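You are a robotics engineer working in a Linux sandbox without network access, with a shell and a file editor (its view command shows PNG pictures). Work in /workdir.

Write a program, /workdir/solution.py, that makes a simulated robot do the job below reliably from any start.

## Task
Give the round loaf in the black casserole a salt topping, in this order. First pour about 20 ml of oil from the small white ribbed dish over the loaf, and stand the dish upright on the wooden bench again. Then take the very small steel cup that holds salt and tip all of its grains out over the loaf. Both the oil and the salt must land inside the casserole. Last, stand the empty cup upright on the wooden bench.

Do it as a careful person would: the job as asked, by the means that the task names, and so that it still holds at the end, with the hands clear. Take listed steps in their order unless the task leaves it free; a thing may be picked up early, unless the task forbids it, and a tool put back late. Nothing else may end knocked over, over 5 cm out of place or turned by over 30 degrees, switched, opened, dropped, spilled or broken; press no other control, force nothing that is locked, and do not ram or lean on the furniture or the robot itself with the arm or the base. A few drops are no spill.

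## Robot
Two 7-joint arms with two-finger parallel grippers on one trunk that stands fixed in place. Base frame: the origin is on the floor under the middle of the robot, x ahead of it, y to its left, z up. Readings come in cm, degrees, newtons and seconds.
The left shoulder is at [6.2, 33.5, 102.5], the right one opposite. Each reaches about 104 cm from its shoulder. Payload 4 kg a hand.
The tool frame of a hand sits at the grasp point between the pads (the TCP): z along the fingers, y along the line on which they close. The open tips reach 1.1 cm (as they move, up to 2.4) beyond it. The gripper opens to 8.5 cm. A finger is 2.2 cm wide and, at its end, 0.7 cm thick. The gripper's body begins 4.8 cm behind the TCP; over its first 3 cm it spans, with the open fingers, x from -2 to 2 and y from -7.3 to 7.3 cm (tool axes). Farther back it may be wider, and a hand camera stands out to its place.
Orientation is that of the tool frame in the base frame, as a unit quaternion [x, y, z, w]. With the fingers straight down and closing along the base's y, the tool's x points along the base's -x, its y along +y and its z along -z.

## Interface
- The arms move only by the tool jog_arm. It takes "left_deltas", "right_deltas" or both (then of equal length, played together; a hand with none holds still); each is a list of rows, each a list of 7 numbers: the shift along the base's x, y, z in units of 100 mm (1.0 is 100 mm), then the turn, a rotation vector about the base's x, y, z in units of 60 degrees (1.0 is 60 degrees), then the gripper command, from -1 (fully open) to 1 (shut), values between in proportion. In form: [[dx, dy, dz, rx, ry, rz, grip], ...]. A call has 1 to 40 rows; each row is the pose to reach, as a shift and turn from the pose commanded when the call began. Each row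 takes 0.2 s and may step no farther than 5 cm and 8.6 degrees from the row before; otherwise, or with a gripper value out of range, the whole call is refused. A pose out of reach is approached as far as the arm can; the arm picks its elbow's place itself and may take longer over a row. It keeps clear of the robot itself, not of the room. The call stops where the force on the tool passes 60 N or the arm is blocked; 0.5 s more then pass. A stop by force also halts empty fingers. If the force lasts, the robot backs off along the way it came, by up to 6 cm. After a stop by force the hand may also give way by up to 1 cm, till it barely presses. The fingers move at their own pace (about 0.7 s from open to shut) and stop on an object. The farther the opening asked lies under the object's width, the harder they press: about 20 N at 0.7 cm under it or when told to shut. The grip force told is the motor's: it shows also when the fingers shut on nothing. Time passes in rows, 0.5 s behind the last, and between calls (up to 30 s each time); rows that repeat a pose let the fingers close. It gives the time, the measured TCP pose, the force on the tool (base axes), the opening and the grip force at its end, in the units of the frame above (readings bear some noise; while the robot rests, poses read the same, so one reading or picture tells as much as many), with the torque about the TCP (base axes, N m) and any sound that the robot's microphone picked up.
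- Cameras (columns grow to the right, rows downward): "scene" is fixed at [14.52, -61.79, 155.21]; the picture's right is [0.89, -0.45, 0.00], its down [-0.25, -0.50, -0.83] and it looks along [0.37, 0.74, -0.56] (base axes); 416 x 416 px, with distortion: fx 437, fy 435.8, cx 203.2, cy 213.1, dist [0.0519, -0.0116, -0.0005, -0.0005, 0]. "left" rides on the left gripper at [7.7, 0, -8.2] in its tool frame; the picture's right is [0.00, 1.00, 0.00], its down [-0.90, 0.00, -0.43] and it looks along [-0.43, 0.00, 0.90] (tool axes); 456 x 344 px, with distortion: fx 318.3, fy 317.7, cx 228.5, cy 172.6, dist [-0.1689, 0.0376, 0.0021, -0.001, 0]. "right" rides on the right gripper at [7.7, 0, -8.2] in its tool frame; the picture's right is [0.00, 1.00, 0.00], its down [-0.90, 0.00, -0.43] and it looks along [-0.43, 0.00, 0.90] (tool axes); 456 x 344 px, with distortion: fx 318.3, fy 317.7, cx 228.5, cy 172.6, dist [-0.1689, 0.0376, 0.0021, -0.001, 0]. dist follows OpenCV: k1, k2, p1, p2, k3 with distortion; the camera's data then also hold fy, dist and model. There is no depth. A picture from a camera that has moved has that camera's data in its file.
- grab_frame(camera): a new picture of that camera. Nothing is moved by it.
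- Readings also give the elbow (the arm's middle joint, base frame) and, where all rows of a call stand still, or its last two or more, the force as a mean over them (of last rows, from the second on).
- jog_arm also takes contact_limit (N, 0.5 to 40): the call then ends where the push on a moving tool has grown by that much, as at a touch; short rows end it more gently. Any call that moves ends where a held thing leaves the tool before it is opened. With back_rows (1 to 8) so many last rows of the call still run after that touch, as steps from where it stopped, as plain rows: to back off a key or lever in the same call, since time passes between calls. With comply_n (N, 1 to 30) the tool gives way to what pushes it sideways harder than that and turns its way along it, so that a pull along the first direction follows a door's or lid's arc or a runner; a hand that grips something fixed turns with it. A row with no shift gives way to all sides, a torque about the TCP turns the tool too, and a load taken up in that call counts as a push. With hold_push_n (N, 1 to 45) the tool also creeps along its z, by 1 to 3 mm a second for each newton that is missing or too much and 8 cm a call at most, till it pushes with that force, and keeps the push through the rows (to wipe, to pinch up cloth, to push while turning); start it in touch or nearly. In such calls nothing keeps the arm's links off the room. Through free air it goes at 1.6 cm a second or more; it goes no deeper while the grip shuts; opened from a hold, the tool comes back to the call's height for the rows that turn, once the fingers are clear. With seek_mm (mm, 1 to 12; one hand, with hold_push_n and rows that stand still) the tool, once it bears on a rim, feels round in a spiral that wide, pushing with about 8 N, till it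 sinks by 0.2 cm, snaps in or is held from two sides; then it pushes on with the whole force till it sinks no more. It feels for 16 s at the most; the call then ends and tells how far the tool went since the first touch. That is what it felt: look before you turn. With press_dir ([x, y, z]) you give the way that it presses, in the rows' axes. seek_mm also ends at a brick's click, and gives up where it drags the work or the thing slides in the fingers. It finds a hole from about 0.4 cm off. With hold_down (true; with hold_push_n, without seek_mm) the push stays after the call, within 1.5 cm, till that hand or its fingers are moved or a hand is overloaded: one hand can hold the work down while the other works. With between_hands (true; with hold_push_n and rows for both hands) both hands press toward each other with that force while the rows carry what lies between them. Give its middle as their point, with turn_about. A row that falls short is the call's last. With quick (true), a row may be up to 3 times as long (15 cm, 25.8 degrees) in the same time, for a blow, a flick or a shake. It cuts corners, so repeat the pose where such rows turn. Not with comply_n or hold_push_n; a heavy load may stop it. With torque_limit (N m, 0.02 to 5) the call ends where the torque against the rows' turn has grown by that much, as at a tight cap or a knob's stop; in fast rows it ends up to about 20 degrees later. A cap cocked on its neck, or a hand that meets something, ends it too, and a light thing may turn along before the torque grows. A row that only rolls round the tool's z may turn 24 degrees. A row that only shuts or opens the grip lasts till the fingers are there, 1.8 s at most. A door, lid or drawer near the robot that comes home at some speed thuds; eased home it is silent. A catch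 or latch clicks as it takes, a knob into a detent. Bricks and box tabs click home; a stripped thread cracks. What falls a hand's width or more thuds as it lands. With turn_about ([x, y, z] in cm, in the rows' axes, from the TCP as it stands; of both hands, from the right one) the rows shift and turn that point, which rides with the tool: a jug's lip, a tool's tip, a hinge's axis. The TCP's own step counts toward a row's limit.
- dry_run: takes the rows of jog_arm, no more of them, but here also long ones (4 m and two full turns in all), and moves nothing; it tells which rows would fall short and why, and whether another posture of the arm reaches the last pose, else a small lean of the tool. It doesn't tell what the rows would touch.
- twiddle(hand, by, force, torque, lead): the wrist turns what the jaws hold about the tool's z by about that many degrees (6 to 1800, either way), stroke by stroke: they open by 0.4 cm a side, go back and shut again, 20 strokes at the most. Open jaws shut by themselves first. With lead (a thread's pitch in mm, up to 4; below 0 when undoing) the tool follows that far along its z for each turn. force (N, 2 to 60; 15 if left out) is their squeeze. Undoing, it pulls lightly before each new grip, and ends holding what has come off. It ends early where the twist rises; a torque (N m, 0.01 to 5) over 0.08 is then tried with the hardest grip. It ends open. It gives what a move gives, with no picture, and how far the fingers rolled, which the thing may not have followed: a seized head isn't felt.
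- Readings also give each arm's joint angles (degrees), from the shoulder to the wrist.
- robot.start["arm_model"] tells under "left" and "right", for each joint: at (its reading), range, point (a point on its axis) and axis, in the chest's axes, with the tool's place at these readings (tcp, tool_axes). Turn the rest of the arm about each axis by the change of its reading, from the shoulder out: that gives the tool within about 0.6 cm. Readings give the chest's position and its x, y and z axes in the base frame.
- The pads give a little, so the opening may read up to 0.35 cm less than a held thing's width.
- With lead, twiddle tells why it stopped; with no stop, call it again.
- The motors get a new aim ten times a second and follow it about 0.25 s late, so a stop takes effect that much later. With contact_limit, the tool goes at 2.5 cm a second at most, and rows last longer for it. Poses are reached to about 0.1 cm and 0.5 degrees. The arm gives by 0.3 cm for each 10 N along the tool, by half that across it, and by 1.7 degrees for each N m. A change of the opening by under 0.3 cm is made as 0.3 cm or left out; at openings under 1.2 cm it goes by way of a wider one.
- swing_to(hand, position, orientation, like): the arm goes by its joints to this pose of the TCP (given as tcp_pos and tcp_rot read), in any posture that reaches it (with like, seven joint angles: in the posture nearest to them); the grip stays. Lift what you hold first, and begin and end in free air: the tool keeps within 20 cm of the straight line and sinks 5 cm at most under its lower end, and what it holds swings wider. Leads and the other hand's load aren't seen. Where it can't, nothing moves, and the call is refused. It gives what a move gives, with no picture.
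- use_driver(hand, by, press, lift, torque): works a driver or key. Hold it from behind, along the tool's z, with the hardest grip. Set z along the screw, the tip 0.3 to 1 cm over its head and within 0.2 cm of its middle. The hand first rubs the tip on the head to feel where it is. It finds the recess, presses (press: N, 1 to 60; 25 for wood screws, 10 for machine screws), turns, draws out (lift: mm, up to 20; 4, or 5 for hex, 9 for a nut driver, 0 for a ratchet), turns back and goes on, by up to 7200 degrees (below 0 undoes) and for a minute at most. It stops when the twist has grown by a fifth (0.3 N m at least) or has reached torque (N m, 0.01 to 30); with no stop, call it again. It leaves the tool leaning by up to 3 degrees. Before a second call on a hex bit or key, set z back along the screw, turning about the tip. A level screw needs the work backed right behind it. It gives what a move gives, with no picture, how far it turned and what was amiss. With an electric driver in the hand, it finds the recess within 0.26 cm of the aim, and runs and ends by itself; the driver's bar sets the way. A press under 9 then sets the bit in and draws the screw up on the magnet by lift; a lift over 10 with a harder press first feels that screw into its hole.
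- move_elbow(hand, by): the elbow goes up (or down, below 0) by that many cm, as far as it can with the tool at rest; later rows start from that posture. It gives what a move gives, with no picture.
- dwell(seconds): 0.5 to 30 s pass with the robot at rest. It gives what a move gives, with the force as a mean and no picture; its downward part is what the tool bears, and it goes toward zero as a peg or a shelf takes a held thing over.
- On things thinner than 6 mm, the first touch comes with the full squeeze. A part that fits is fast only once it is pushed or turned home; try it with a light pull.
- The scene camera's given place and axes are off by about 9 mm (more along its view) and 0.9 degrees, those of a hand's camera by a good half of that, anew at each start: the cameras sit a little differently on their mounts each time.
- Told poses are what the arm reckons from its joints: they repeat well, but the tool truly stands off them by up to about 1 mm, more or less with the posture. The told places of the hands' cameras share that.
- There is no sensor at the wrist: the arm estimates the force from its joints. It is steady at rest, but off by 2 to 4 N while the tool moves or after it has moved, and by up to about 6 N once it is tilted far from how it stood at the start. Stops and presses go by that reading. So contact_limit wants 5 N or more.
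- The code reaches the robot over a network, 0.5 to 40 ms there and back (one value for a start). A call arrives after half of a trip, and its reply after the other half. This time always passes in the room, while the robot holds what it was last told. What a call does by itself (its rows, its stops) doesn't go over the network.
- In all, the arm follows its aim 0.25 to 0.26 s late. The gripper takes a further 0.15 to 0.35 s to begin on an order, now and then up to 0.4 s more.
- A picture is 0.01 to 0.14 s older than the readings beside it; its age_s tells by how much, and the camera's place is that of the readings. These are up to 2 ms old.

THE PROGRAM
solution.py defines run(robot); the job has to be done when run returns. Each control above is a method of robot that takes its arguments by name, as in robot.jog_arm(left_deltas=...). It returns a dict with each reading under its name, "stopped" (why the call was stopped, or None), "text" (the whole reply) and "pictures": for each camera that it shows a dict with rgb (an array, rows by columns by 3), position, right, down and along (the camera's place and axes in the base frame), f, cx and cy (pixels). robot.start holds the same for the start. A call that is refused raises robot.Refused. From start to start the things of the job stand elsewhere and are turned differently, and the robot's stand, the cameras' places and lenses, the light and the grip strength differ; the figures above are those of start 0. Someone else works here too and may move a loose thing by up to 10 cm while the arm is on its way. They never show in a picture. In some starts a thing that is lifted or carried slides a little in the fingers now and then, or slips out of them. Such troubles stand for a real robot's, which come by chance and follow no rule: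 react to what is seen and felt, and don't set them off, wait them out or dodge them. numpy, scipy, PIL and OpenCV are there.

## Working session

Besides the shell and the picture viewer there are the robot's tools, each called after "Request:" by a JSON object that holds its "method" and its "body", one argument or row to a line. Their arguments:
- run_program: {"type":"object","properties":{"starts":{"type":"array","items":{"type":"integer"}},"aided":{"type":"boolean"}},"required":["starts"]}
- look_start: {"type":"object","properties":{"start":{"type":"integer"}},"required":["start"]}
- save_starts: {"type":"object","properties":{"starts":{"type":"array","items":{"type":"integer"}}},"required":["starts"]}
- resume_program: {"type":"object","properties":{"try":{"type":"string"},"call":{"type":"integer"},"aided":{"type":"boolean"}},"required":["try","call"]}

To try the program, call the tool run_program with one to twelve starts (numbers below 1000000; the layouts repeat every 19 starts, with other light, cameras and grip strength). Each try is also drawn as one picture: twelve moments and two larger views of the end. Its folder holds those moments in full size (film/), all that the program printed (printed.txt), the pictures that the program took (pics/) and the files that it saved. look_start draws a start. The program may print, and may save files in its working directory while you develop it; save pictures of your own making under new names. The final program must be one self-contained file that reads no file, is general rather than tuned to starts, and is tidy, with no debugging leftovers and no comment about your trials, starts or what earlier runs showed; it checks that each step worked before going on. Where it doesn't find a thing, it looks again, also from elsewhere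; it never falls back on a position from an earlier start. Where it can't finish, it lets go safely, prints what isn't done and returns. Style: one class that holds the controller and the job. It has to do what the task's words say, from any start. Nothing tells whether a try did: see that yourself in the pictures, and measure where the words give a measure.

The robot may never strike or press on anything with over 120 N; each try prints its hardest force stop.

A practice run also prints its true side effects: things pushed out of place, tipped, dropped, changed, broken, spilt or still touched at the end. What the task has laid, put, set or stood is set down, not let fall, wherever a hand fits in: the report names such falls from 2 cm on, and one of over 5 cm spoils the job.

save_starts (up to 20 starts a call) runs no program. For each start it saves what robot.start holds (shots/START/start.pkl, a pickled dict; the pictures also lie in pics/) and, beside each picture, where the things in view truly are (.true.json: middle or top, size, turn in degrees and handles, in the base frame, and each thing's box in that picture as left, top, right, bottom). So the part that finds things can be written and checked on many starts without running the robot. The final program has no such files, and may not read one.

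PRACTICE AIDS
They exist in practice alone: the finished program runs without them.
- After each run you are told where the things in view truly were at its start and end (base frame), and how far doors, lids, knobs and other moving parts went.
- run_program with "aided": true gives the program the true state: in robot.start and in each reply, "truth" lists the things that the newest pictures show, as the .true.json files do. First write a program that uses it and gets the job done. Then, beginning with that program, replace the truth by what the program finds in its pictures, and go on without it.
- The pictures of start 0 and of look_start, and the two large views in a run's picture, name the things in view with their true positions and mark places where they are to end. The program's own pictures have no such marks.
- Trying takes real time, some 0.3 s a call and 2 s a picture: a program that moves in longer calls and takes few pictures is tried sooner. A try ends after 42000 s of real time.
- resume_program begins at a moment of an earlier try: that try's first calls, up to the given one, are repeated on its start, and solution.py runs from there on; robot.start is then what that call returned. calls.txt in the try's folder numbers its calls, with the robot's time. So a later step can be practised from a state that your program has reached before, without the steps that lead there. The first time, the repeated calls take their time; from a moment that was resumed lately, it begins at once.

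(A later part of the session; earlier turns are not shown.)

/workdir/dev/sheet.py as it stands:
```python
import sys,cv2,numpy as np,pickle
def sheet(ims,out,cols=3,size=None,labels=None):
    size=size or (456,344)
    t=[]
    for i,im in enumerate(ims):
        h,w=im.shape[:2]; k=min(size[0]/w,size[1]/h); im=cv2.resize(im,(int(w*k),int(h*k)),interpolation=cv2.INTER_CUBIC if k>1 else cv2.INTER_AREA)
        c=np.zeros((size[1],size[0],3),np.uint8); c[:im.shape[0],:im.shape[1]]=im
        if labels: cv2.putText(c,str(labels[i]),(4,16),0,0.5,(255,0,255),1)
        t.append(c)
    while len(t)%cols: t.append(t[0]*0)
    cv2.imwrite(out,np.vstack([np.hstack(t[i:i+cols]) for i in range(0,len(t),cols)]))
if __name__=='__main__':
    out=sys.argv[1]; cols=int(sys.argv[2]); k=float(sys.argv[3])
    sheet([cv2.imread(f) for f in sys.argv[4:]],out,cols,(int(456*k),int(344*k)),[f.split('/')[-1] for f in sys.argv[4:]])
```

```bash
cd /workdir && cat dev/job.py
```

```text
# ---------------------------------------------------------------- the job

OIL_ML = 20.0
SIDES = {"left": 1, "right": -1}
CAMERA, WRIST = np.array([7.7, 0, -8.2]), np.array([0, 0, -31.0])
TALLEST, TRAVEL = 21.0, 26.0    # over the bench: the things that stand on it, the TCP on its way
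TOUCH = 8.0                     # newtons that end a move near the bench
SLIDE = 0.7                     # cm that a thing may slide in the fingers before it is taken anew


class SaltTopping:
    """Pours oil, then salt, over the loaf. A RuntimeError means that the job can't go on."""

    def __init__(self, robot):
        self.robot, self.now = robot, robot.start
        self.jaws = dict.fromkeys(SIDES, -1.0)
        self.mount, self.wood = {}, {}
        self.pot = self.handles = self.bench = None
        self.bare_bench = np.zeros(PLAN.shape[:2], bool)
        self.grip = None
        self.undone = ["pour the oil", "stand the dish on the bench", "tip out the salt",
                       "stand the cup on the bench"]

    def run(self):
        try:
            dish, cup = self.take_stock()
            self.do_oil(dish)
            self.do_salt(cup)
        except (RuntimeError, self.robot.Refused) as trouble:
            print(f"Stopping: {trouble}")
            self.let_go_safely()
        print("Not done: " + "; ".join(self.undone) if self.undone else "Done.")

    def tick_off(self, step):
        if step in self.undone:
            self.undone.remove(step)

    # ------------------------------------------------------------ moving

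    def pose(self, hand):
        return np.array(self.now[hand + "_tcp_pos"]), Rotation.from_quat(self.now[hand + "_tcp_rot"]).as_matrix()

    def opening(self, hand):
        return self.now[hand + "_grip_width"]

    def rows(self, hand, poses):
        place, axes = self.pose(hand)
        rows, last = [], np.zeros(3)
        for position, orientation in poses:
            spin = Rotation.from_matrix(orientation @ axes.T).as_rotvec(degrees=True)
            last = min(spin, spin - 360 * unit(spin + 1e-9), key=lambda s: np.linalg.norm(s - last))
            rows.append([float(v) for v in (*(position - place) / 10, *last / 60, self.jaws[hand])])
        return {hand + "_deltas": rows}

    def is_at(self, hand, pose):
        place, axes = self.pose(hand)
        off = Rotation.from_matrix(axes @ pose[1].T).magnitude()
        return np.linalg.norm(place - pose[0]) < 0.6 and np.degrees(off) < 2.5

    def play(self, hand, poses, **options):
        """Run through poses that lie a row apart; whether the hand got to the last."""
        for first in range(0, len(poses), 40):
            part = poses[first:first + 40]
            self.now = self.robot.jog_arm(**self.rows(hand, part), **options)
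            if self.now["stopped"] or not self.is_at(hand, part[-1]):
                return False
        return True

    def move(self, hand, *goals, step=4.0, swing=7.5, **options):
        """Go straight to one goal after the other; whether the hand got to the last."""
        for goal in goals:
            for _ in range(2):
                arrived = self.play(hand, glide(self.pose(hand), goal, step, swing) + [goal], **options)
                if arrived or self.now["stopped"]:
                    break
            if not arrived:
                return False
        return True

    def must_move(self, hand, *goals, **options):
        if not self.move(hand, *goals, **options):
            raise RuntimeError(f"the {hand} hand didn't get where it was sent ({self.now['stopped']})")

    def reachable(self, hand, poses):
        shoulder = np.array([6.2, 33.5 * SIDES[hand], 102.5])
        if not all(24.5 < np.linalg.norm(place + axes @ WRIST - shoulder) < 73 for place, axes in poses):
            return False
        return not any("fall short" in key for key in self.robot.dry_run(**self.rows(hand, poses)))

    def set_jaws(self, hand, opening):
        self.jaws[hand] = float(np.clip((4.3 - opening) / 4.24, -1, 1))
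        self.play(hand, [self.pose(hand)] * 3)

    def overhead(self, pose):
        """The pose lifted or lowered to the height at which the hands travel."""
        return shifted(pose, (self.bench + TRAVEL - pose[0][2]) * UP)

    def park(self, hand):
        place, axes = self.pose(hand)
        facing_forward = axes[0, 0] > -0.5
        rest = np.array([33.0, 42.0 * SIDES[hand], 123.0]), tool_axes(0, 20) if facing_forward else axes
        self.must_move(hand, (np.r_[place[:2], max(place[2], 115)], axes), rest)

    # ------------------------------------------------------------ looking

    def view_of(self, hand, picture):
        view = make_view(picture, self.mount[hand])
        view.hidden = finger_mask(view, *self.pose(hand), self.opening(hand))
        sort_colours(view, self.wood[hand])
        return view

    def look(self, hand):
        return self.view_of(hand, self.robot.grab_frame(camera=hand)["pictures"][hand])

    def look_down(self, hand, place, height=36.5):
        """A picture from straight above a place."""
        here, axes = self.pose(hand)
        if axes[0, 0] < -0.5:
            self.must_move(hand, (np.r_[36, 28 * SIDES[hand], here[2]], tool_axes(180 + 90 * SIDES[hand])))
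        self.must_move(hand, pose_with(CAMERA, np.r_[place[:2], self.bench + height], tool_axes(0, 25)))
        return self.look(hand)

    def note_bare_bench(self, view):
        self.bare_bench |= plan_view(view, self.bench, view.wood)[1] > 0.6

    def take_stock(self):
        """Calibrate the hand cameras, find the casserole, and give first guesses for dish and cup."""
        views = []
        for hand in SIDES:
            picture = self.robot.start["pictures"][hand]
            mount = fit_mount(picture, *self.pose(hand), self.opening(hand))
            self.mount[hand] = np.zeros(6) if mount is None else mount
            self.wood[hand] = wood_tint(picture["rgb"])
            views.append(self.view_of(hand, picture))
        for shift in ([0, 0, 5], [0, 12, 0], [0, -24, 0], None):
            self.pot = find_pot(views, np.arange(88, 109, 2.0))
            if self.pot is not None:
                break
            if shift is None:
                raise RuntimeError("the casserole isn't to be seen")
            for hand in SIDES if shift[1] > 0 else reversed(SIDES):
                self.move(hand, shifted(self.pose(hand), shift))
            views = [self.look(hand) for hand in SIDES]
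        self.handles, self.bench = find_handles(views, self.pot), self.pot[2] - POT_HEIGHT
        for view in views:
            self.note_bare_bench(view)
        return [next((thing.top for thing in (find(view, self.bench) for view in order) if thing),
                     self.pot + [-4, aside, 0])
                for find, order, aside in ((find_dish, views[::-1], -32), (find_cup, views, 22))]

    def search(self, find, guess, name):
        """Look for a thing from above, first at the guess; give the hand on its side, and the thing."""
        side = 1 if guess[1] > self.pot[1] else -1
        places = [guess] + [self.pot + [ahead, way * aside, 0] for way in (side, -side)
                            for ahead, aside in ((-6, 22), (2, 32), (-10, 36), (-2, 48), (-14, 6))]
        for place in places:
            for _ in range(3):
                hand, idle = ("left", "right") if place[1] > self.pot[1] else ("right", "left")
                if abs(self.pose(idle)[0][1]) < 40:
                    self.park(idle)
                view = self.look_down(hand, np.minimum(place, [self.pot[0] + 5, 80, 0]))
                self.note_bare_bench(view)
                thing = find(view, self.bench)
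                if thing is None:
                    break
                if np.linalg.norm((thing.top - place)[:2]) < 5:
                    return hand, thing
                place = thing.top
        raise RuntimeError(f"{name} isn't to be seen standing on the bench")

    def check_pot(self, hand, radius, height):
        """With the hand over the casserole, see where it stands now."""
        hover = self.pose(hand)
        for shift in ([0, 0, 0], [-3, 0, 7], [-3, 9, 7], [-3, -9, 7]):
            if any(shift):
                self.move(hand, shifted(hover, shift), step=2.0)
            view = self.look(hand)
            hide_drum(view, *self.held(), radius, height)
            pot = find_pot([view], [self.pot[2]])
            if pot is not None and abs(pot[2] - self.pot[2]) < 1.5:
                self.pot[:2] = pot[:2]
                return
        raise RuntimeError("the casserole isn't to be seen any more")

    # ------------------------------------------------------------ room for the hand

    def room_map(self, own_place, own_radius):
        """For each cell of the plan, the distance to the foot of the nearest other thing."""
        bare = ndimage.binary_opening(self.bare_bench, iterations=2)
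        columns = np.flatnonzero(bare.any(0))
        edge = np.c_[bare[:, columns].argmax(0), columns].astype(np.float32)
        dx, dy, x0, y0 = cv2.fitLine(edge, cv2.DIST_L1, 0, 0.01, 0.01).ravel()
        x, y = np.indices(bare.shape)
        free = (self.bare_bench | (x < x0 + 4 + (y - y0) * dx / dy)
                | (np.linalg.norm(PLAN - self.pot[:2], axis=2) < POT_RIM + 2.5)
                | (np.linalg.norm(PLAN - own_place[:2], axis=2) < own_radius + 1.2))
        return CELL * ndimage.distance_transform_edt(~ndimage.binary_opening(~free, iterations=3))

    def clearance(self, room, poses, opening):
        """Least distance of the hand from the casserole and from other things, which may flare."""
        outline = hand_points(opening)
        points = np.vstack([place + outline @ axes.T for place, axes in poses])
        height = points[:, 2] - self.bench
        others = sample(room, ((points[:, :2] - PLAN[0, 0]) / CELL)[:, ::-1]) - np.minimum(0.25 * height, 2.4)
        others = np.where(height > TALLEST, np.maximum(others, height - TALLEST), others)
        off = points - self.pot
        wall = np.linalg.norm(off[:, :2], axis=1) - POT_RIM - 0.1 - 0.08 * np.minimum(off[:, 2], 0)
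        handles = np.hypot(np.abs(off @ self.handles) - 12.2,
                           np.maximum(np.abs(off @ np.cross(UP, self.handles)) - 2, 0)) - 3.4
        beside = np.minimum(wall, np.maximum(handles, -3.5 - off[:, 2]))
        pot = np.where(off[:, 2] > 0, np.hypot(np.maximum(beside, 0), off[:, 2]), beside)
        return min(others.min(), pot.min())

    # ------------------------------------------------------------ taking and standing down

    def way_out(self, grip, at):
        """Poses from a thing on the bench up to the travel height."""
        lifted = shifted(at, UP)
        clear = shifted(lifted, grip.exit * 11 / grip.exit[2])
        return [at, lifted, shifted(lifted, 5 * grip.exit), clear, self.overhead(clear)]

    def choose_grip(self, hand, thing, grips, name):
        """Of the grips that the arm can reach, the one with most room and least awkwardness."""
        room = self.room_map(thing.top, grips[0].radius)
        for grip in grips:
            grip.way = self.way_out(grip, pose_with(grip.top, thing.top, grip.axes))
            swept = [pose for a, b in zip(grip.way, grip.way[1:]) for pose in [a] + glide(a, b, 4, 90)]
            grip.room = self.clearance(room, swept, grip.opening)
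        for grip in sorted(grips, key=lambda g: g.awkward - min(g.room, 2.5)):
            if grip.room > -2 and self.reachable(hand, grip.way[::-1]):
                grip.hand, grip.axis, grip.home, grip.taken_top = hand, UP @ grip.axes, thing.top, grip.top
                return grip
        raise RuntimeError(f"there is no room to take {name}")

    def close_in(self, find, grips_for, guess, name):
        """Bring the open fingers round a thing, following it if it is moved; give it as last seen."""
        for _ in range(6):
            hand, thing = self.search(find, guess, name)
            grip = self.grip = self.choose_grip(hand, thing, grips_for(hand, thing), name)
            self.must_move(hand, grip.way[-1])
            self.set_jaws(hand, grip.opening)
            for stops, step in ((slice(3, 1, -1), 2.0), (slice(1, None, -1), 0.6)):
                arrived = self.move(hand, *grip.way[stops], step=step, contact_limit=TOUCH)
                seen = find(self.look(hand), self.bench)
                guess = seen.top if seen else guess
                if not arrived or seen is None or np.linalg.norm((seen.top - grip.home)[:2]) > 1.0:
                    break
                grip.home = seen.top
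                grip.way = self.way_out(grip, pose_with(grip.top, seen.top, grip.axes))
            else:
                if self.move(hand, grip.way[0], step=0.3, contact_limit=TOUCH):
                    return seen
            self.back_out()
        raise RuntimeError(f"the fingers can't be brought round {name}")

    def back_out(self):
        """Take the empty hand up along the way it came."""
        grip, self.grip = self.grip, None
        height = self.pose(grip.hand)[0][2]
        for pose in grip.way:
            if pose[0][2] > height + 0.3:
                self.move(grip.hand, pose, step=2.0)

    def holding(self):
        grip = self.grip
        return self.jaws[grip.hand] == 1 and grip.widths[0] < self.opening(grip.hand) < grip.widths[1]

    def held(self):
        """The top and the axis of the held thing in the base frame."""
        place, axes = self.pose(self.grip.hand)
        return place + axes @ self.grip.top, axes @ self.grip.axis

    def upright(self, swivel=0.0):
        """Tool axes at which the held thing is upright, swivelled from how it was taken."""
        grip = self.grip
        return turn(UP, swivel) @ turn_onto(grip.axes @ grip.axis, UP) @ grip.axes

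    def carry(self, *goals, step=2.0):
        """Move gently with the held thing; whether it is still held."""
        arrived = self.move(self.grip.hand, *goals, step=step, swing=5.0)
        if self.holding() and not arrived:
            raise RuntimeError(f"the hand was held up on its way ({self.now['stopped']})")
        return self.holding()

    def stand_down(self):
        """Take the held thing back the way it came until it bears on the bench, and open the fingers."""
        grip = self.grip
        hand, (place, axes) = grip.hand, self.pose(grip.hand)
        if place[2] > grip.way[2][0][2] + 2:
            if np.linalg.norm((place - grip.way[-1][0])[:2]) > 1:
                self.carry(self.overhead((place, axes)), grip.way[-1])
            self.carry(grip.way[3], grip.way[2])
        if self.holding():
            self.move(hand, grip.way[1], shifted(grip.way[0], -0.1 * UP), step=0.35, contact_limit=TOUCH)
        self.set_jaws(hand, grip.opening)

    def let_go_safely(self):
        try:
            if self.grip is not None:
                if self.holding():
                    self.stand_down()
                self.back_out()
        except (RuntimeError, self.robot.Refused) as trouble:
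            print(f"The hand couldn't be cleared: {trouble}")

    # ------------------------------------------------------------ the oil

    def dish_grips(self, hand, dish):
        """Pinches of the dish's wall, as deep as the oil allows; it pours from the opposite side."""
        grips = []
        for azimuth, side in product(range(-60, 91, 15), (1, -1)):
            azimuth *= -SIDES[hand]
            axes, ahead = tool_axes(azimuth, 25), heading(azimuth)
            deep = np.clip(dish.depth - 0.25, 1.5, 2.5)
            top = (4.15 * side * axes[:, 1] + ahead * (ahead @ axes @ [0, 0, 1.6])
                   + UP * (deep + UP @ axes @ [-1.1, 0, 2.4]))
            grips.append(SimpleNamespace(
                axes=axes, top=top @ axes, side=side, exit=UP, opening=3.4, widths=(0.25, 1.5),
                radius=DISH_RIM + DISH_BEAD,
                awkward=abs(azimuth + 15 * SIDES[hand]) / 100 + 0.3 * (side * SIDES[hand] < 0)))
        return grips

    def lip_direction(self):
        """From the dish's middle to its pouring lip, in the tool frame."""
        axis = self.grip.axis
        return unit(np.cross(axis, np.cross([0, self.grip.side, 0], axis)))

    def refit_dish(self, volume):
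        """See how the dish sits in the fingers; a known volume pins its lean down. Gives the view."""
        grip = self.grip
        view, (place, axes), (top, axis) = self.look(grip.hand), self.pose(grip.hand), self.held()
        lip = axes @ self.lip_direction()
        leans = small_turn([sag * np.cross(axis, lip) + swing * lip
                            for sag, swing in product(range(-4, 17, 2), range(-12, 13, 3))])
        slides = np.arange(-0.4, 2.3, 0.2)
        tops = np.vstack([top + DISH_RIM * (leans @ lip - lip) - slide * UP for slide in slides])
        ups = np.tile(leans @ axis, (len(slides), 1))
        best = best_circle(view, -view.rgb[..., 2].astype(np.float32), tops - DISH_BEAD * ups, ups,
                           DISH_RIM + DISH_BEAD)
        depth = volume and level_for(volume, 0)
        dish = fit_dish(view, tops[best], ups[best], depth, (0.4, 0.6, 5, 0.01), (8, 5, 3, 2.5))
        DEBUG.append(('held dish', dish.rim_support, dish.oil_support))
        if dish.rim_support > 0.4:
            grip.top, grip.axis = (dish.top - place) @ axes, dish.axis @ axes
        return view

    def dish_slide(self):
        """How far the dish's rim has sunk between the fingers since it was taken."""
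        grip = self.grip
        return UP @ grip.axes @ (grip.taken_top - grip.top + DISH_RIM * self.lip_direction())

    def gauge(self, view):
        """Millilitres in the held dish, or None if it has shifted in the fingers."""
        (top, axis), axes = self.held(), self.pose(self.grip.hand)[1]
        dish = fit_dish(view, top, axis, oil_depth(view, top, axis), (0.05, 0.05, 2, 0.5), (4, 3, 2.5),
                        pivot=top - DISH_RIM * axes @ self.lip_direction())
        DEBUG.append(('gauge', dish.rim_support, dish.oil_support, angle_between(dish.axis, axis), dish.volume))
        steady = dish.rim_support > 0.5 and dish.oil_support > 0.4 and angle_between(dish.axis, axis) < 2
        return dish.volume if steady else None

    def dish_tilted(self, swivel, tilt):
        """The pose that holds the dish's lip over the loaf at a tilt."""
        axes, lip = self.upright(swivel), self.lip_direction()
        out = axes @ lip
        return pose_with(self.grip.top + DISH_RIM * lip, self.pot - out + 5.5 * UP,
                         turn(np.cross(UP, out), tilt) @ axes)

    def dish_over_pot(self, swivel):
        """A pose from which the camera sees the casserole past the held dish."""
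        axes = self.upright(swivel)
        return self.overhead(pose_with(CAMERA, self.pot + 2 * axes @ self.lip_direction(), axes))

    def plan_oil(self, steepest):
        """The swivel about the upright with which the arm can pour."""
        grip = self.grip
        facing = azimuth_of(grip.axes[:, 2])
        for azimuth in (20, 40, 0, 60, -20, 80, -40):
            swivel = -azimuth * SIDES[grip.hand] - facing
            poses = [self.dish_over_pot(swivel)] + [self.dish_tilted(swivel, t) for t in (0, 20, 35, steepest)]
            if self.reachable(grip.hand, poses):
                return swivel
        raise RuntimeError("the arm can't reach over the loaf to pour the oil")

    def tip_dish(self, swivel, tilt):
        """Tilt the dish about its lip, let it run and level it again; whether it is still held."""
        down = np.r_[np.linspace(0, tilt - 10, 8)[1:], np.linspace(tilt - 10, tilt, 6)[1:], [tilt] * 20]
        for tilts in (down, np.r_[np.linspace(tilt, 0, 14)[1:], [0] * 7]):
            if not self.play(self.grip.hand, [self.dish_tilted(swivel, t) for t in tilts]):
                return self.carry(self.dish_tilted(swivel, 0))
        return self.holding()

    def pour_from_dish(self, volume, target, fussy):
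        """Lift the dish and pour until `target` is left in it, or until it has to be taken anew."""
        grip = self.grip

        def sits_well():
            view = self.refit_dish(volume)
            DEBUG.append(('slide', self.dish_slide()))
            return view if not fussy or self.dish_slide() < SLIDE else None

        if not (self.carry(*grip.way[1:3], step=0.8) and sits_well() and self.carry(grip.way[-1])):
            return volume
        steepest = tilt_that_keeps(target) + 6
        if not self.carry(self.dish_over_pot(self.plan_oil(steepest))) or not sits_well():
            return volume
        self.check_pot(grip.hand, grip.radius, DISH_HEIGHT)
        swivel = self.plan_oil(steepest)
        level = self.dish_tilted(swivel, 0)
        view = self.carry(self.overhead(level), level) and sits_well()
        reading = view and self.gauge(view)
        if not reading:
            return volume
        bias, tilt = volume - reading, tilt_that_keeps(target + 6)
        for _ in range(6):
            reading = self.tip_dish(swivel, tilt) and self.gauge(self.look(grip.hand))
            if not reading:
                return None
            self.now = self.robot.dwell(seconds=3); self.gauge(self.look(grip.hand))
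            volume = reading + bias
            DEBUG.append(('poured', tilt, target + OIL_ML - volume))
            if volume < target + 1.5:
                break
            tilt += 0.85 * (tilt_that_keeps(target) - tilt_that_keeps(volume))
        return volume

    def do_oil(self, guess):
        full = None
        for attempt in range(6):
            dish = self.close_in(find_dish, self.dish_grips, guess, "the oil dish")
            grip, full = self.grip, full or dish.volume
            self.set_jaws(grip.hand, 0)
            if self.holding():
                self.pour_from_dish(dish.volume, full - OIL_ML, fussy=attempt < 3)
            self.stand_down()
            self.move(grip.hand, grip.way[0], step=0.5, contact_limit=TOUCH)
            dish = find_dish(self.look(grip.hand), self.bench)
            self.back_out()
            dish = dish or self.search(find_dish, grip.home, "the oil dish")[1]
            guess, poured = dish.top, full - dish.volume
            if poured > 0.85 * OIL_ML:
                print(f"Poured {poured:.1f} ml of oil; the dish stands on the bench.")
                self.tick_off("pour the oil")
                self.tick_off("stand the dish on the bench")
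                return
        raise RuntimeError(f"only {poured:.0f} ml of oil could be poured")

    # ------------------------------------------------------------ the salt

    def cup_grips(self, hand, cup):
        """Grips across the cup's rim with the fingers slanted, their tips just off the bench."""
        grips = []
        for azimuth, lean, straight_up in product(range(-60, 91, 10), (36, 42, 50), (True, False)):
            axes = tool_axes(azimuth * SIDES[hand], lean)
            high = 0.35
            along = 2.0 - (CUP_HEIGHT - 0.35 - (high + 1.1) * axes[2, 0]) / -axes[2, 2]
            grips.append(SimpleNamespace(
                axes=axes, top=np.array([high, 0, along]), lean=lean, exit=UP if straight_up else -axes[:, 2],
                opening=6.7, widths=(4.2, 5.9), radius=CUP_RIM,
                awkward=abs(lean - 42) / 20 + abs(azimuth - 15) / 200 + 0.05 * (not straight_up)))
        return grips

    def cup_slide(self):
        """See how far the upright cup has sunk between the fingers since it was taken."""
        grip = self.grip
        view, (place, axes) = self.look(grip.hand), self.pose(grip.hand)
        slides = np.arange(-0.5, 3, 0.1)
        tops = place + (grip.taken_top - slides[:, None] * grip.axis) @ axes.T
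        slide = slides[best_circle(view, warmth(view), tops, np.tile(axes @ grip.axis, (len(tops), 1)), CUP_RIM)]
        grip.top = grip.taken_top - slide * grip.axis
        DEBUG.append(('cup slide', slide))
        return slide

    def cup_poses(self, azimuth, stages):
        """Poses that hold the cup over the loaf at each lean and roll, the hand just clear of the rim."""
        outline, poses = hand_points(self.opening(self.grip.hand)), []
        for lean, roll in stages:
            place, axes = pose_with(self.grip.top, self.pot + 1.2 * heading(azimuth), tool_axes(azimuth, lean, roll))
            place[2] = self.pot[2] + max(6.0, 1.8 - (outline @ axes[2]).min())
            poses.append((place, axes))
        return poses

    def plan_salt(self):
        """Poses that roll the cup over, then raise the fingers until it is all but upside down."""
        grip = self.grip
        room = self.room_map(grip.home, grip.radius)
        for steepest, azimuth, roll in product((145, 135, 127), (-20, -35, 0, -50, 20), (178, -178)):
            azimuth *= SIDES[grip.hand]
            rolled = [(25, 0), (25, roll / 2), (25, roll)]
            tipping = [(lean, roll) for lean in np.linspace(25, steepest - grip.lean, 32)[1:]]
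            poses = self.cup_poses(azimuth, [(grip.lean, 0)] + rolled + tipping)
            hover = self.overhead(shifted(poses[0], -4 * heading(azimuth)))
            if (self.clearance(room, poses[::3], self.opening(grip.hand)) > 1
                    and self.reachable(grip.hand, [hover] + poses[:4] + poses[4::5])):
                return SimpleNamespace(hover=hover, rolling=poses[:4], tipping=poses[4:])
        raise RuntimeError("the arm can't turn the cup over above the loaf")

    def tip_out_cup(self, fussy):
        """Lift the cup and empty it over the loaf; whether it was seen empty."""
        grip = self.grip
        hand = grip.hand

        def sits_well():
            return self.cup_slide() < SLIDE or not fussy

        if not (self.carry(*grip.way[1:3], step=0.8) and sits_well() and self.carry(*grip.way[3:])
                and self.carry(self.plan_salt().hover) and sits_well()):
            return False
        self.check_pot(hand, grip.radius, CUP_HEIGHT)
        plan = self.plan_salt()
        empty = False
        if self.carry(*plan.rolling) and self.play(hand, plan.tipping[:18] + plan.tipping[17:18] * 2) and self.look(hand) and self.play(hand, plan.tipping[18:] + plan.tipping[-1:] * 4):
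            tipped = plan.tipping[-1]
            self.look(hand)
            for stroke in (0.8, 1.2, 1.6, 1.6):
                out = stroke * unit(tipped[1] @ grip.axis * [1, 1, 0])
                self.play(hand, [shifted(tipped, k * out) for k in (1, -1) * 3 + (0,) * 4])
                empty = self.holding() and count_grains(self.look(hand), *self.held()) == 0
                if empty or not self.holding():
                    break
            self.play(hand, plan.tipping[:16:-2]); self.look(hand); self.play(hand, plan.tipping[16::-2])
        self.move(hand, *plan.rolling[::-1])
        return empty

    def do_salt(self, guess):
        for attempt in range(6):
            self.close_in(find_cup, self.cup_grips, guess, "the salt cup")
            grip = self.grip
            self.set_jaws(grip.hand, 0)
            empty = self.holding() and self.tip_out_cup(fussy=attempt < 3)
            if empty:
                self.tick_off("tip out the salt")
            self.stand_down()
            self.back_out()
            guess = self.search(find_cup, grip.home, "the salt cup")[1].top
            if empty:
                print("The salt is tipped out; the cup stands on the bench.")
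                self.tick_off("stand the cup on the bench")
                self.park(grip.hand)
                return
        raise RuntimeError("the cup couldn't be emptied")


def run(robot):
    SaltTopping(robot).run()
```

```bash
cd /workdir && cat dev/spy.py dev/dv.py dev/mk.sh dev/sum.sh dev/t18.py; ls runs 2>/dev/null; ls
```

```text
# ======== development only
import pickle, time
class _Dbg(list):
    def append(self, x): print('    .', *[np.round(v, 2) if not isinstance(v, str) else v for v in x])
DEBUG = _Dbg()
np.set_printoptions(suppress=True, linewidth=170, precision=2)
def _truth(r):
    return {t['name']: t for t in r.get('truth') or []}
class _Spy:
    def __init__(s, r): s.r = r; s.start = r.start; s.Refused = r.Refused; s.n = 0; s.last = r.start; s.job = None; s.k = 0
    def rel(s, r):
        g = s.job.grip; out = ''
        if g is None or s.job.jaws[g.hand] != 1: return out
        T = _truth(r); n, h = ('oil dish', 2.3) if g.radius > 4 else ('steel measuring cup', 1.55)
        if n in T:
            p = np.array(s.last[g.hand + '_tcp_pos']); R = Rotation.from_quat(s.last[g.hand + '_tcp_rot']).as_matrix()
            out = f"TRUE mid {(np.array(T[n]['centre']) - p) @ R} tilt {T[n]['tilt']} | est mid {g.top - h * g.axis} tilt {angle_between(R @ g.axis, UP):.1f}"
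        return out
    def jog_arm(s, **k):
        s.last = r = s.r.jog_arm(**k); s.k += 1
        h = 'left' if 'left_deltas' in k else 'right'
        short = [v for q, v in r.items() if 'reach' in q]
        print(f"{s.k} t={r['clock']} {h[0]} n={len(k[h+'_deltas'])}", r[h + '_tcp_pos'], 'w', r[h + '_grip_width'], 'J', np.round(r[h + '_joint angles']).astype(int), s.rel(r), ('STOP ' + r['stopped'][:110] + str(r[h+'_force'])) if r['stopped'] else '', short or '', r.get('sound') or r.get('sounds') or '')
        return r
    def dry_run(s, **k):
        r = s.r.dry_run(**k); s.k += 1; print(s.k, 'dry', [v[:150] for q, v in r.items() if 'short' in q]); return r
    def dwell(s, **k):
        s.last = r = s.r.dwell(**k); s.k += 1; return r
    def grab_frame(s, camera):
        r = s.r.grab_frame(camera=camera); s.n += 1; s.k += 1; g = s.job.grip
        import sys; who = [sys._getframe(i).f_code.co_name for i in (2, 3)]
        pickle.dump(dict(r, now={k: v for k, v in s.last.items() if k not in ('pictures',)}, mount=s.job.mount[camera], wood=s.job.wood[camera], who=who, bench=s.job.bench,
                         grip=g and {k: v for k, v in vars(g).items()}), open(f'p{s.n:02d}.pkl', 'wb'))
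        print(s.k, f'PIC p{s.n:02d}', who); return r
def run(robot):
    spy = _Spy(robot); job = spy.job = SaltTopping(spy)
    choose = job.choose_grip
    def choose_grip(hand, thing, grips, name):
        pickle.dump(dict(room=job.room_map(thing.top, grips[0].radius), pot=job.pot, top=thing.top, handles=job.handles, bare=job.bare_bench), open(f'room{spy.n:02d}.pkl', 'wb'))
        g = choose(hand, thing, grips, name)
        print('GRIP', name, thing.top, 'az', round(azimuth_of(g.axes[:, 2])), 'lean', round(angle_between(g.axes[:, 2], -UP)), 'side', getattr(g, 'side', ''), 'exit', g.exit, 'room', round(g.room, 2), 'best', round(max(x.room for x in grips), 2), 'pot', job.pot, job.handles)
        return g
    job.choose_grip = choose_grip
    close = job.close_in
    def close_in(*a):
        t = close(*a); print('SEEN', a[-1], t.top, round(getattr(t, 'volume', 0), 1), 'force', job.now[job.grip.hand + '_grip_force']); return t
    job.close_in = close_in
    def oblique(guess):
        hand, dish = job.search(find_dish, guess, 'dish'); room = job.room_map(dish.top, 4.5); out = []
        for az in (60, 30, 0, -30):
            R = tool_axes(az, 50); pose = pose_with(CAMERA, dish.top + 15 * UP - 14 * heading(az), R)
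            if len(out) < 2 and job.clearance(room, [pose], 8.5) > 2 and job.reachable(hand, [job.overhead(pose), pose]):
                job.move(hand, job.overhead(pose), pose); d = find_dish(job.look(hand), job.bench); job.move(hand, job.overhead(pose)); out.append(d and round(d.volume, 1))
        print('OBLIQUE', out); return dish.top
    do_oil = job.do_oil
    def oil(guess):
        top = oblique(guess); do_oil(top); oblique(top)
    if OBLIQUE: job.do_oil = oil
    job.run()
OBLIQUE = True
import sys,pickle,glob; sys.path.insert(0,'dev')
exec(''.join(open(f'dev/{n}.py').read() for n in('geo','vis1','vis2','vis3','job'))); DEBUG=[]
from sheet import sheet
np.set_printoptions(suppress=True,linewidth=170,precision=2)
def lv(f):
    r=pickle.load(open(f,'rb')); h,pic=list(r['pictures'].items())[0]; n=r['now']; v=make_view(pic,r['mount']); v.hand=h; v.pic=pic
    v.tcp=np.array(n[h+'_tcp_pos']); v.tool=Rotation.from_quat(n[h+'_tcp_rot']).as_matrix(); v.opening=n[h+'_grip_width']
    v.hidden=finger_mask(v,v.tcp,v.tool,v.opening); sort_colours(v,r['wood']); v.truth={t['name']:t for t in r.get('truth') or []}
    v.grip=r['grip'] and SimpleNamespace(**r['grip']); v.who=r['who']; v.bench=r['bench']; v.r=r
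    return v
def dots(im,px,col,k):
    for q in px: cv2.circle(im,tuple(np.round((q+.5)*k-.5).astype(int).tolist()),1,col,-1)
def big(v,k=2): return cv2.resize(v.rgb,None,fx=k,fy=k,interpolation=cv2.INTER_CUBIC)
def showdish(v,f,k=2):
    im=big(v,k)
    for (P,ok),col in zip(dish_outlines(v,f.top,f.axis,f.depth),((255,0,0),(0,255,255))):
        px=project(v,P); dots(im,px[ok&shown(v,px)],col,k)
    return im
def crop(im,c,w,h): return cv2.getRectSubPix(np.ascontiguousarray(im),(w,h),(float(c[0]),float(c[1])))[:,:,::-1]
cd /workdir; cat dev/geo.py dev/vis1.py dev/vis2.py dev/vis3.py dev/job.py dev/spy.py > solution.py; python3 -c "import solution"
for d in "$@"; do echo "== $d"; grep -E "GRIP|SEEN|OBLIQUE|poured|Poured|STOP|slide|gauge|Stopping|Not done|Done|Error|error|approached|dry \['" $d/printed.txt | sed -e 's/ J \[[^]]*\]//' -e 's/^    \. //' | cut -c1-230 | awk '/^(slide|cup slide|gauge|poured)/{printf "%s; ",$0; n=1; next} {if(n)print ""; n=0; print}'; done
exec(open('dev/dv.py').read())
ims=[];L=[]
for a in sys.argv[1:]:
    run,ns=a.split(':')
    for n in ns.split(','):
        v=lv(f'runs/{run}/p{int(n):02d}.pkl')
        if v.opening>2: r=find_dish(v,v.bench)
        else:
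            top,ax=v.tcp+v.tool@v.grip.top,v.tool@v.grip.axis; r=SimpleNamespace(top=top,axis=ax,depth=oil_depth(v,top,ax),volume=0)
        ims.append((showdish(v,r) if r else big(v))[130:,:,::-1]); L.append(f'{run} {n} {r and round(r.volume,1)}')
sheet(ims,'dev/v.png',3,(560,344),L)
002_start0
003_start0
004_start0
005_start0
005_start8
006_start0
007_start0
007_start19
007_start8
008_start0
008_start19
008_start8
009_start8
010_start0
010_start10
010_start12
010_start14
010_start6
010_start7
dev
pics
runs
shots
solution.py
start0
```

```bash
cd /workdir && cat runs/010_start6/printed.txt | cut -c1-260 | head -90; ls runs/010_start6
```

```text
    . pot 0.64 0.73
    . dish 0.72 1.0 1.0
    . cup 1.0 1.0
1 t=2.6 l n=2 [33.57, 17.02, 123.21] w 8.51 J [ 25   3  -6  69   0 108 150]    
2 t=6.0 l n=10 [33.06, 42.02, 122.99] w 8.51 J [ 76 -18  66  76  17 110 175]    
3 t=9.9 r n=17 [36.01, -28.0, 123.17] w 8.51 J [ 24   0  15  72   0 108  81]    
4 t=14.0 r n=18 [49.93, -16.13, 112.71] w 8.51 J [ 34   5   6  91  12  62 -31]    
5 PIC p01 ['look_down', 'search']
    . dish 1.0 1.0 1.0
OBLIQUE []
6 t=15.1 r n=2 [50.28, -16.04, 112.72] w 8.51 J [ 34   6   6  91  12  61 -31]    
7 PIC p02 ['look_down', 'search']
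    . dish 1.0 1.0 1.0
8 dry []
GRIP the oil dish [ 53.75 -16.06  91.62] az 15 lean 25 side -1 exit [0. 0. 1.] room 2.79 best 7.12 pot [51.75  7.08 97.98] [-1.    0.05  0.  ]
9 t=16.8 r n=4 [54.15, -20.29, 112.86] w 8.51 J [22  7  9 89 -2 59  2]    
10 t=18.5 r n=3 [54.18, -20.28, 112.89] w 3.33 J [22  7  9 89 -2 59  2]    
11 t=22.9 r n=7 [54.2, -20.25, 103.73] w 3.33 J [ 22  11   8 102  -3  43   3]    
12 t=25.9 r n=5 [54.15, -20.25, 97.79] w 3.33 J [ 20  14   7 109  -4  32   5]    
13 PIC p03 ['close_in', 'close_in']
    . dish 1.0 1.0 0.97
14 t=29.2 r n=12 [54.1, -20.27, 92.74] w 3.33 J [ 18  19   5 114  -7  22   7]    
15 t=30.5 r n=4 [54.16, -20.22, 91.69] w 3.33 J [ 19  20   5 115  -7  20   6]    
16 PIC p04 ['close_in', 'close_in']
    . dish 0.65 0.86 0.84
17 t=31.6 r n=2 [54.13, -20.25, 91.72] w 3.33 J [ 19  20   6 115  -6  21   6]    
SEEN the oil dish [ 53.69 -16.07  91.61] 57.7 force 0.0
18 t=33.3 r n=3 [54.14, -20.21, 91.89] w 0.76 J [ 19  20   5 115  -7  21   6] TRUE mid [-0.59 -3.88  2.61] tilt 0 | est mid [-0.42 -4.15  2.5 ] tilt 0.3   
19 t=34.4 r n=3 [54.14, -20.36, 92.55] w 0.73 J [ 20  19   6 114  -6  22   6] TRUE mid [-0.6  -3.87  2.71] tilt 3 | est mid [-0.42 -4.15  2.5 ] tilt 0.6   
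20 t=37.0 r n=10 [54.12, -20.21, 97.86] w 0.73 J [ 20  14   7 109  -4  32   5] TRUE mid [-0.64 -3.91  2.64] tilt 2 | est mid [-0.42 -4.15  2.5 ] tilt 0.1   
21 PIC p05 ['refit_dish', 'sits_well']
    . held dish 0.46 0.49
    . slide -0.15
22 t=39.8 r n=11 [54.1, -20.24, 112.9] w 0.73 J [21  7  7 89 -1 59  1] TRUE mid [-0.69 -3.85  2.65] tilt 3 | est mid [-0.55 -3.94  3.19] tilt 14.8   
23 dry []
24 t=44.7 r n=22 [45.81, 9.46, 112.81] w 0.73 J [ 43  22  -4  68  -1  69 -29] TRUE mid [-0.6  -3.91  2.65] tilt 12 | est mid [-0.55 -3.94  3.19] tilt 0.2   
25 PIC p06 ['refit_dish', 'sits_well']
    . held dish 0.43 0.96
    . slide -1.91
26 PIC p07 ['check_pot', 'pour_from_dish']
    . pot 0.65 0.74
27 dry []
28 t=47.7 r n=11 [54.65, -1.79, 112.92] w 0.73 J [ 18  17  -3  83 -28  56   4] TRUE mid [-0.62 -3.89  2.66] tilt 25 | est mid [-0.47 -3.58  2.21] tilt 0.1   
29 t=50.0 r n=9 [54.74, -1.9, 101.47] w 0.73 J [ 14  22  -7  97 -35  38  17] TRUE mid [-0.62 -3.87  2.71] tilt 25 | est mid [-0.47 -3.58  2.21] tilt 0.1   
30 PIC p08 ['refit_dish', 'sits_well']
    . held dish 0.29 0.02
    . slide -1.91
    . gauge 0.48 0.34 0.82 78.59
31 t=52.6 r n=9 [54.73, -1.88, 112.93] w 0.73 J [ 17  17  -4  82 -28  56   4] TRUE mid [-0.6  -3.87  2.67] tilt 25 | est mid [-0.47 -3.58  2.21] tilt 0.1   
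32 t=55.7 r n=13 [54.12, -20.23, 112.86] w 0.73 J [17  7  3 89 -1 59  1] TRUE mid [-0.59 -3.9   2.68] tilt 2 | est mid [-0.47 -3.58  2.21] tilt 26.6   
33 t=57.6 r n=7 [54.02, -20.26, 103.75] w 0.73 J [ 16  10   2 102  -1  42   2] TRUE mid [-0.6  -3.84  2.75] tilt 3 | est mid [-0.47 -3.58  2.21] tilt 26.9   
34 t=59.1 r n=5 [54.2, -20.28, 97.74] w 0.73 J [ 17  14   2 109  -1  31   1] TRUE mid [-0.61 -3.86  2.72] tilt 3 | est mid [-0.47 -3.58  2.21] tilt 27.0   
35 t=63.6 r n=20 [54.12, -20.21, 92.76] w 0.73 J [ 16  19   1 114  -2  22   2] TRUE mid [-0.6  -3.88  2.67] tilt 2 | est mid [-0.47 -3.58  2.21] tilt 26.6   
36 t=65.4 r n=6 [54.13, -20.28, 91.99] w 0.73 J [ 14  20   0 115  -4  20   4] TRUE mid [-0.56 -3.82  2.65] tilt 1 | est mid [-0.47 -3.58  2.21] tilt 26.1   
37 t=67.3 r n=3 [54.1, -20.28, 92.0] w 3.37 J [ 14  20   0 114  -4  21   4]    
38 t=68.2 r n=2 [54.08, -20.25, 91.43] w 3.37 J [ 17  20   3 115  -1  19   1]    
39 PIC p09 ['do_oil', 'oil']
    . dish 0.54 0.88 0.74
40 t=69.3 r n=2 [54.15, -20.19, 91.74] w 3.37 J [ 16  20   2 115  -2  20   2]    
41 t=70.2 r n=2 [54.03, -20.27, 92.76] w 3.37 J [ 17  19   2 114  -2  22   2]    
42 t=71.7 r n=5 [54.14, -20.31, 97.76] w 3.37 J [ 16  14   2 109  -2  31   2]    
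43 t=73.2 r n=5 [54.08, -20.2, 103.72] w 3.37 J [ 16  10   2 102  -1  42   2]    
44 t=75.2 r n=7 [54.13, -20.25, 112.89] w 3.37 J [16  7  2 89 -1 59  1]    
45 t=76.5 r n=4 [50.11, -16.33, 112.73] w 3.37 J [ 27   5  -1  91  13  62 -32]    
46 PIC p10 ['look_down', 'search']
    . dish 1.0 1.0 1.0
47 dry []
GRIP the oil dish [ 53.7  -16.24  91.62] az 15 lean 25 side -1 exit [0. 0. 1.] room 2.85 best 7.25 pot [51.97  7.2  97.98] [-1.    0.05  0.  ]
48 t=78.1 r n=4 [54.14, -20.34, 112.84] w 3.37 J [16  8  2 88  0 59  0]    
49 t=79.2 r n=3 [54.15, -20.34, 112.84] w 3.37 J [16  8  2 88  0 59  0]    
50 t=83.6 r n=7 [54.12, -20.4, 103.69] w 3.37 J [ 15  10   1 102  -2  42   2]    
51 t=86.7 r n=5 [54.12, -20.42, 97.84] w 3.37 J [ 15  14   1 109  -1  32   2]    
52 PIC p11 ['close_in', 'close_in']
    . dish 0.98 1.0 0.95
53 t=90.0 r n=13 [54.08, -20.53, 92.8] w 3.37 J [ 15  19   1 114  -2  22   2]    
54 t=91.3 r n=4 [54.06, -20.36, 91.69] w 3.37 J [ 15  20   0 115  -2  20   2]    
55 PIC p12 ['close_in', 'close_in']
    . dish 0.63 0.91 0.75
56 t=92.4 r n=2 [54.08, -20.46, 91.83] w 3.37 J [ 15  20   1 115  -2  19   2]    
SEEN the oil dish [ 53.63 -16.25  91.62] 57.9 force 0.0
57 t=94.1 r n=3 [54.1, -20.43, 91.77] w 0.73 J [ 14  20   0 116  -2  19   3] TRUE mid [-0.59 -3.91  2.48] tilt 0 | est mid [-0.42 -4.15  2.5 ] tilt 0.6   
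58 t=95.2 r n=3 [53.99, -20.39, 92.78] w 0.73 J [ 16  19   2 114   0  22   1] TRUE mid [-0.58 -3.92  2.52] tilt 2 | est mid [-0.42 -4.15  2.5 ] tilt 0.7   
59 t=97.8 r n=10 [54.02, -20.5, 97.74] w 0.73 J [ 15  14   1 110  -1  31   2] TRUE mid [-0.6  -3.9   2.53] tilt 1 | est mid [-0.42 -4.15  2.5 ] tilt 0.1   
60 PIC p13 ['refit_dish', 'sits_well']
    . held dish 0.63 0.52
    . slide -0.29
61 t=100.6 r n=11 [54.14, -20.44, 112.88] w 0.73 J [15  7  1 89 -1 59  1] TRUE mid [-0.61 -3.84  2.46] tilt 2 | est mid [-0.49 -3.98  3.07] tilt 14.1   
62 dry []
63 t=105.5 r n=22 [46.08, 9.64, 112.87] w 0.73 J [ 40  22  -9  68   2  68 -31] TRUE mid [-0.59 -3.85  2.52] tilt 13 | est mid [-0.49 -3.98  3.07] tilt 0.2   
64 PIC p14 ['refit_dish', 'sits_well']
calls.txt
film
film.png
p01.pkl
p02.pkl
p03.pkl
p04.pkl
p05.pkl
p06.pkl
p07.pkl
p08.pkl
p09.pkl
p10.pkl
p11.pkl
p12.pkl
p13.pkl
p14.pkl
p15.pkl
p16.pkl
pics
printed.txt
room02.pkl
room10.pkl
solution.py
```

```bash
cd /workdir && cat runs/010_start7/printed.txt | cut -c1-260 | head -75
```

```text
    . pot 0.44 0.5
    . dish 0.35 1.0 1.0
    . cup 1.0 1.0
1 t=2.4 l n=2 [32.01, 19.73, 125.69] w 8.53 J [ 27   0   0  67   0 113 153]    
2 t=5.3 l n=9 [32.98, 42.0, 123.01] w 8.53 J [ 75 -18  66  76  17 111 175]    
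3 t=9.3 r n=17 [35.98, -28.03, 123.2] w 8.53 J [ 18   0   9  72   0 107  81]    
4 t=13.4 r n=18 [62.98, -24.23, 112.78] w 8.53 J [25 19 21 75 -4 63 -5]    
5 PIC p01 ['look_down', 'search']
    . dish 1.0 1.0 0.98
6 dry []
7 t=15.5 r n=6 [53.67, -24.43, 112.98] w 8.53 J [ 36  -6  15 117  41  26 -51]    
8 t=18.5 r n=7 [53.73, -24.42, 95.33] w 8.53 J [   5   16  -18  137  134   29 -149]    
9 PIC p02 ['oblique', 'oil']
    . dish 0.54 1.0 1.0
10 t=21.6 r n=7 [53.72, -24.41, 112.97] w 8.53 J [ 30  -6   9 117  39  25 -50]    
11 dry []
12 t=23.6 r n=7 [55.49, -18.07, 112.93] w 8.53 J [ 40  14  -3  96  54  65 -94]    
13 t=25.5 r n=7 [55.36, -18.11, 95.4] w 8.53 J [  44   28    1  113   72   50 -128]    
14 PIC p03 ['oblique', 'oil']
    . dish 0.56 1.0 1.0
15 t=27.6 r n=7 [55.43, -18.09, 113.02] w 8.53 J [ 40  13  -3  96  55  65 -95]    
OBLIQUE [81.5, 80.8]
16 t=30.0 r n=8 [62.92, -24.41, 112.66] w 8.53 J [ -4  20 -22  74  15  64 -19]    
17 PIC p04 ['look_down', 'search']
    . dish 0.99 1.0 0.99
18 dry []
GRIP the oil dish [ 66.39 -24.39  91.54] az 15 lean 25 side 1 exit [0. 0. 1.] room 3.59 best 4.71 pot [61.8  11.93 98.05] [-0.99  0.16  0.  ]
19 t=31.6 r n=4 [64.62, -20.54, 113.0] w 8.53 J [ -5  24 -27  69  13  65  -6]    
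20 t=33.3 r n=3 [64.61, -20.51, 113.04] w 3.36 J [ -5  24 -27  69  13  65  -5]    
21 t=37.5 r n=7 [64.66, -20.57, 104.21] w 3.36 J [ -5  26 -25  82  14  50  -7]    
22 t=40.6 r n=5 [64.62, -20.54, 98.23] w 3.36 J [ -4  28 -23  89  16  40 -10]    
23 PIC p05 ['close_in', 'close_in']
    . dish 0.98 1.0 1.0
24 t=43.9 r n=12 [64.79, -20.49, 93.32] w 3.36 J [ -3  32 -21  94  18  32 -11]    
25 t=45.2 r n=4 [64.71, -20.52, 92.35] w 3.36 J [ -2  32 -20  94  19  31 -12]    
26 PIC p06 ['close_in', 'close_in']
    . dish 0.68 0.98 0.96
27 t=46.3 r n=2 [64.69, -20.53, 92.26] w 3.36 J [ -2  32 -20  94  19  31 -12]    
SEEN the oil dish [ 66.47 -24.36  91.56] 84.0 force 0.0
28 t=48.0 r n=3 [64.74, -20.56, 92.27] w 0.75 J [ -2  32 -20  94  19  31 -12] TRUE mid [-0.66  3.94  2.98] tilt 0 | est mid [-0.66  4.15  3.01] tilt 0.2   
29 t=49.1 r n=3 [64.74, -20.5, 93.32] w 0.72 J [ -3  32 -21  94  18  32 -11] TRUE mid [-0.73  3.83  3.18] tilt 3 | est mid [-0.66  4.15  3.01] tilt 0.4   
30 t=51.7 r n=10 [64.81, -20.52, 98.23] w 0.72 J [ -5  29 -24  89  17  41 -10] TRUE mid [-0.76  3.88  3.08] tilt 3 | est mid [-0.66  4.15  3.01] tilt 0.3   
31 PIC p07 ['refit_dish', 'sits_well']
    . held dish 0.97 0.96
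    . slide 0.43
32 t=54.6 r n=11 [64.69, -20.51, 112.93] w 0.72 J [ -4  24 -26  69  13  65  -5] TRUE mid [-0.75  3.86  3.13] tilt 2 | est mid [-0.91  4.03  3.26] tilt 1.7   
33 dry []
34 t=59.4 r n=21 [59.1, 9.08, 112.93] w 0.72 J [ 32  37 -24  47  26  76 -31] TRUE mid [-0.83  3.87  3.07] tilt 4 | est mid [-0.91  4.03  3.26] tilt 0.4   
35 PIC p08 ['refit_dish', 'sits_well']
    . held dish 0.96 0.98
    . slide 0.57
36 PIC p09 ['check_pot', 'pour_from_dish']
    . pot 0.82 0.94
37 dry []
38 t=62.1 r n=9 [58.33, 20.25, 112.96] w 0.72 J [ 49  58 -19   1  28  98 -27] TRUE mid [-0.92  3.83  3.13] tilt 6 | est mid [-0.88  4.08  3.26] tilt 0.2   
39 t=64.0 r n=7 [58.46, 20.19, 104.84] w 0.72 J [ 44  49 -17  37  24  73 -36] TRUE mid [-0.93  3.86  3.1 ] tilt 6 | est mid [-0.88  4.08  3.26] tilt 0.2   
40 PIC p10 ['refit_dish', 'sits_well']
    . held dish 0.88 0.95
    . slide 0.53
    . gauge 0.88 0.95 0.07 84.14
41 t=71.2 r n=32 [59.11, 18.55, 108.84] w 0.72 J [ 19  42 -35  58   2  49 -28] TRUE mid [-0.92  3.93  3.2 ] tilt 37 | est mid [-0.9   4.04  3.21] tilt 31.1   
42 t=75.7 r n=20 [58.45, 20.25, 104.76] w 0.72 J [ 44  49 -16  37  23  73 -36] TRUE mid [-0.94  3.81  3.14] tilt 6 | est mid [-0.9   4.04  3.21] tilt 0.1   
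43 PIC p11 ['pour_from_dish', 'do_oil']
    . gauge 0.84 0.98 0.49 54.02
45 PIC p12 ['pour_from_dish', 'do_oil']
    . gauge 0.82 0.96 0.48 53.78
    . poured 31.3 30.12
46 t=81.5 r n=7 [58.4, 20.23, 112.92] w 0.72 J [ 49  58 -14   2  23  97 -27] TRUE mid [-0.97  3.78  3.08] tilt 6 | est mid [-0.9   4.04  3.21] tilt 0.2   
47 t=87.7 r n=28 [64.78, -20.48, 112.93] w 0.72 J [  4  23 -13  68   5  65   0] TRUE mid [-0.82  3.88  3.08] tilt 3 | est mid [-0.9   4.04  3.21] tilt 3.5   
48 t=89.6 r n=7 [64.8, -20.55, 104.23] w 0.72 J [  3  24 -12  83   5  48  -1] TRUE mid [-0.77  3.85  3.09] tilt 3 | est mid [-0.9   4.04  3.21] tilt 3.4   
49 t=91.1 r n=5 [64.73, -20.58, 98.3] w 0.72 J [  3  27 -12  89   6  40  -2] TRUE mid [-0.79  3.81  3.16] tilt 3 | est mid [-0.9   4.04  3.21] tilt 3.3   
50 t=95.7 r n=20 [64.76, -20.47, 93.28] w 0.72 J [  4  31 -10  94   8  32  -3] TRUE mid [-0.81  3.81  3.13] tilt 3 | est mid [-0.9   4.04  3.21] tilt 3.3   
51 t=97.4 r n=6 [64.69, -20.51, 92.3] w 0.75 J [  5  31 -10  95   8  29  -3] TRUE mid [-0.72  3.87  3.  ] tilt 0 | est mid [-0.9   4.04  3.21] tilt 3.7   
52 t=100.0 r n=3 [64.66, -20.62, 92.33] w 3.39 J [  4  31 -10  95   8  29  -3]    
53 t=100.9 r n=2 [64.87, -20.44, 92.07] w 3.39 J [  4  32 -10  95   7  29  -2]    
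```

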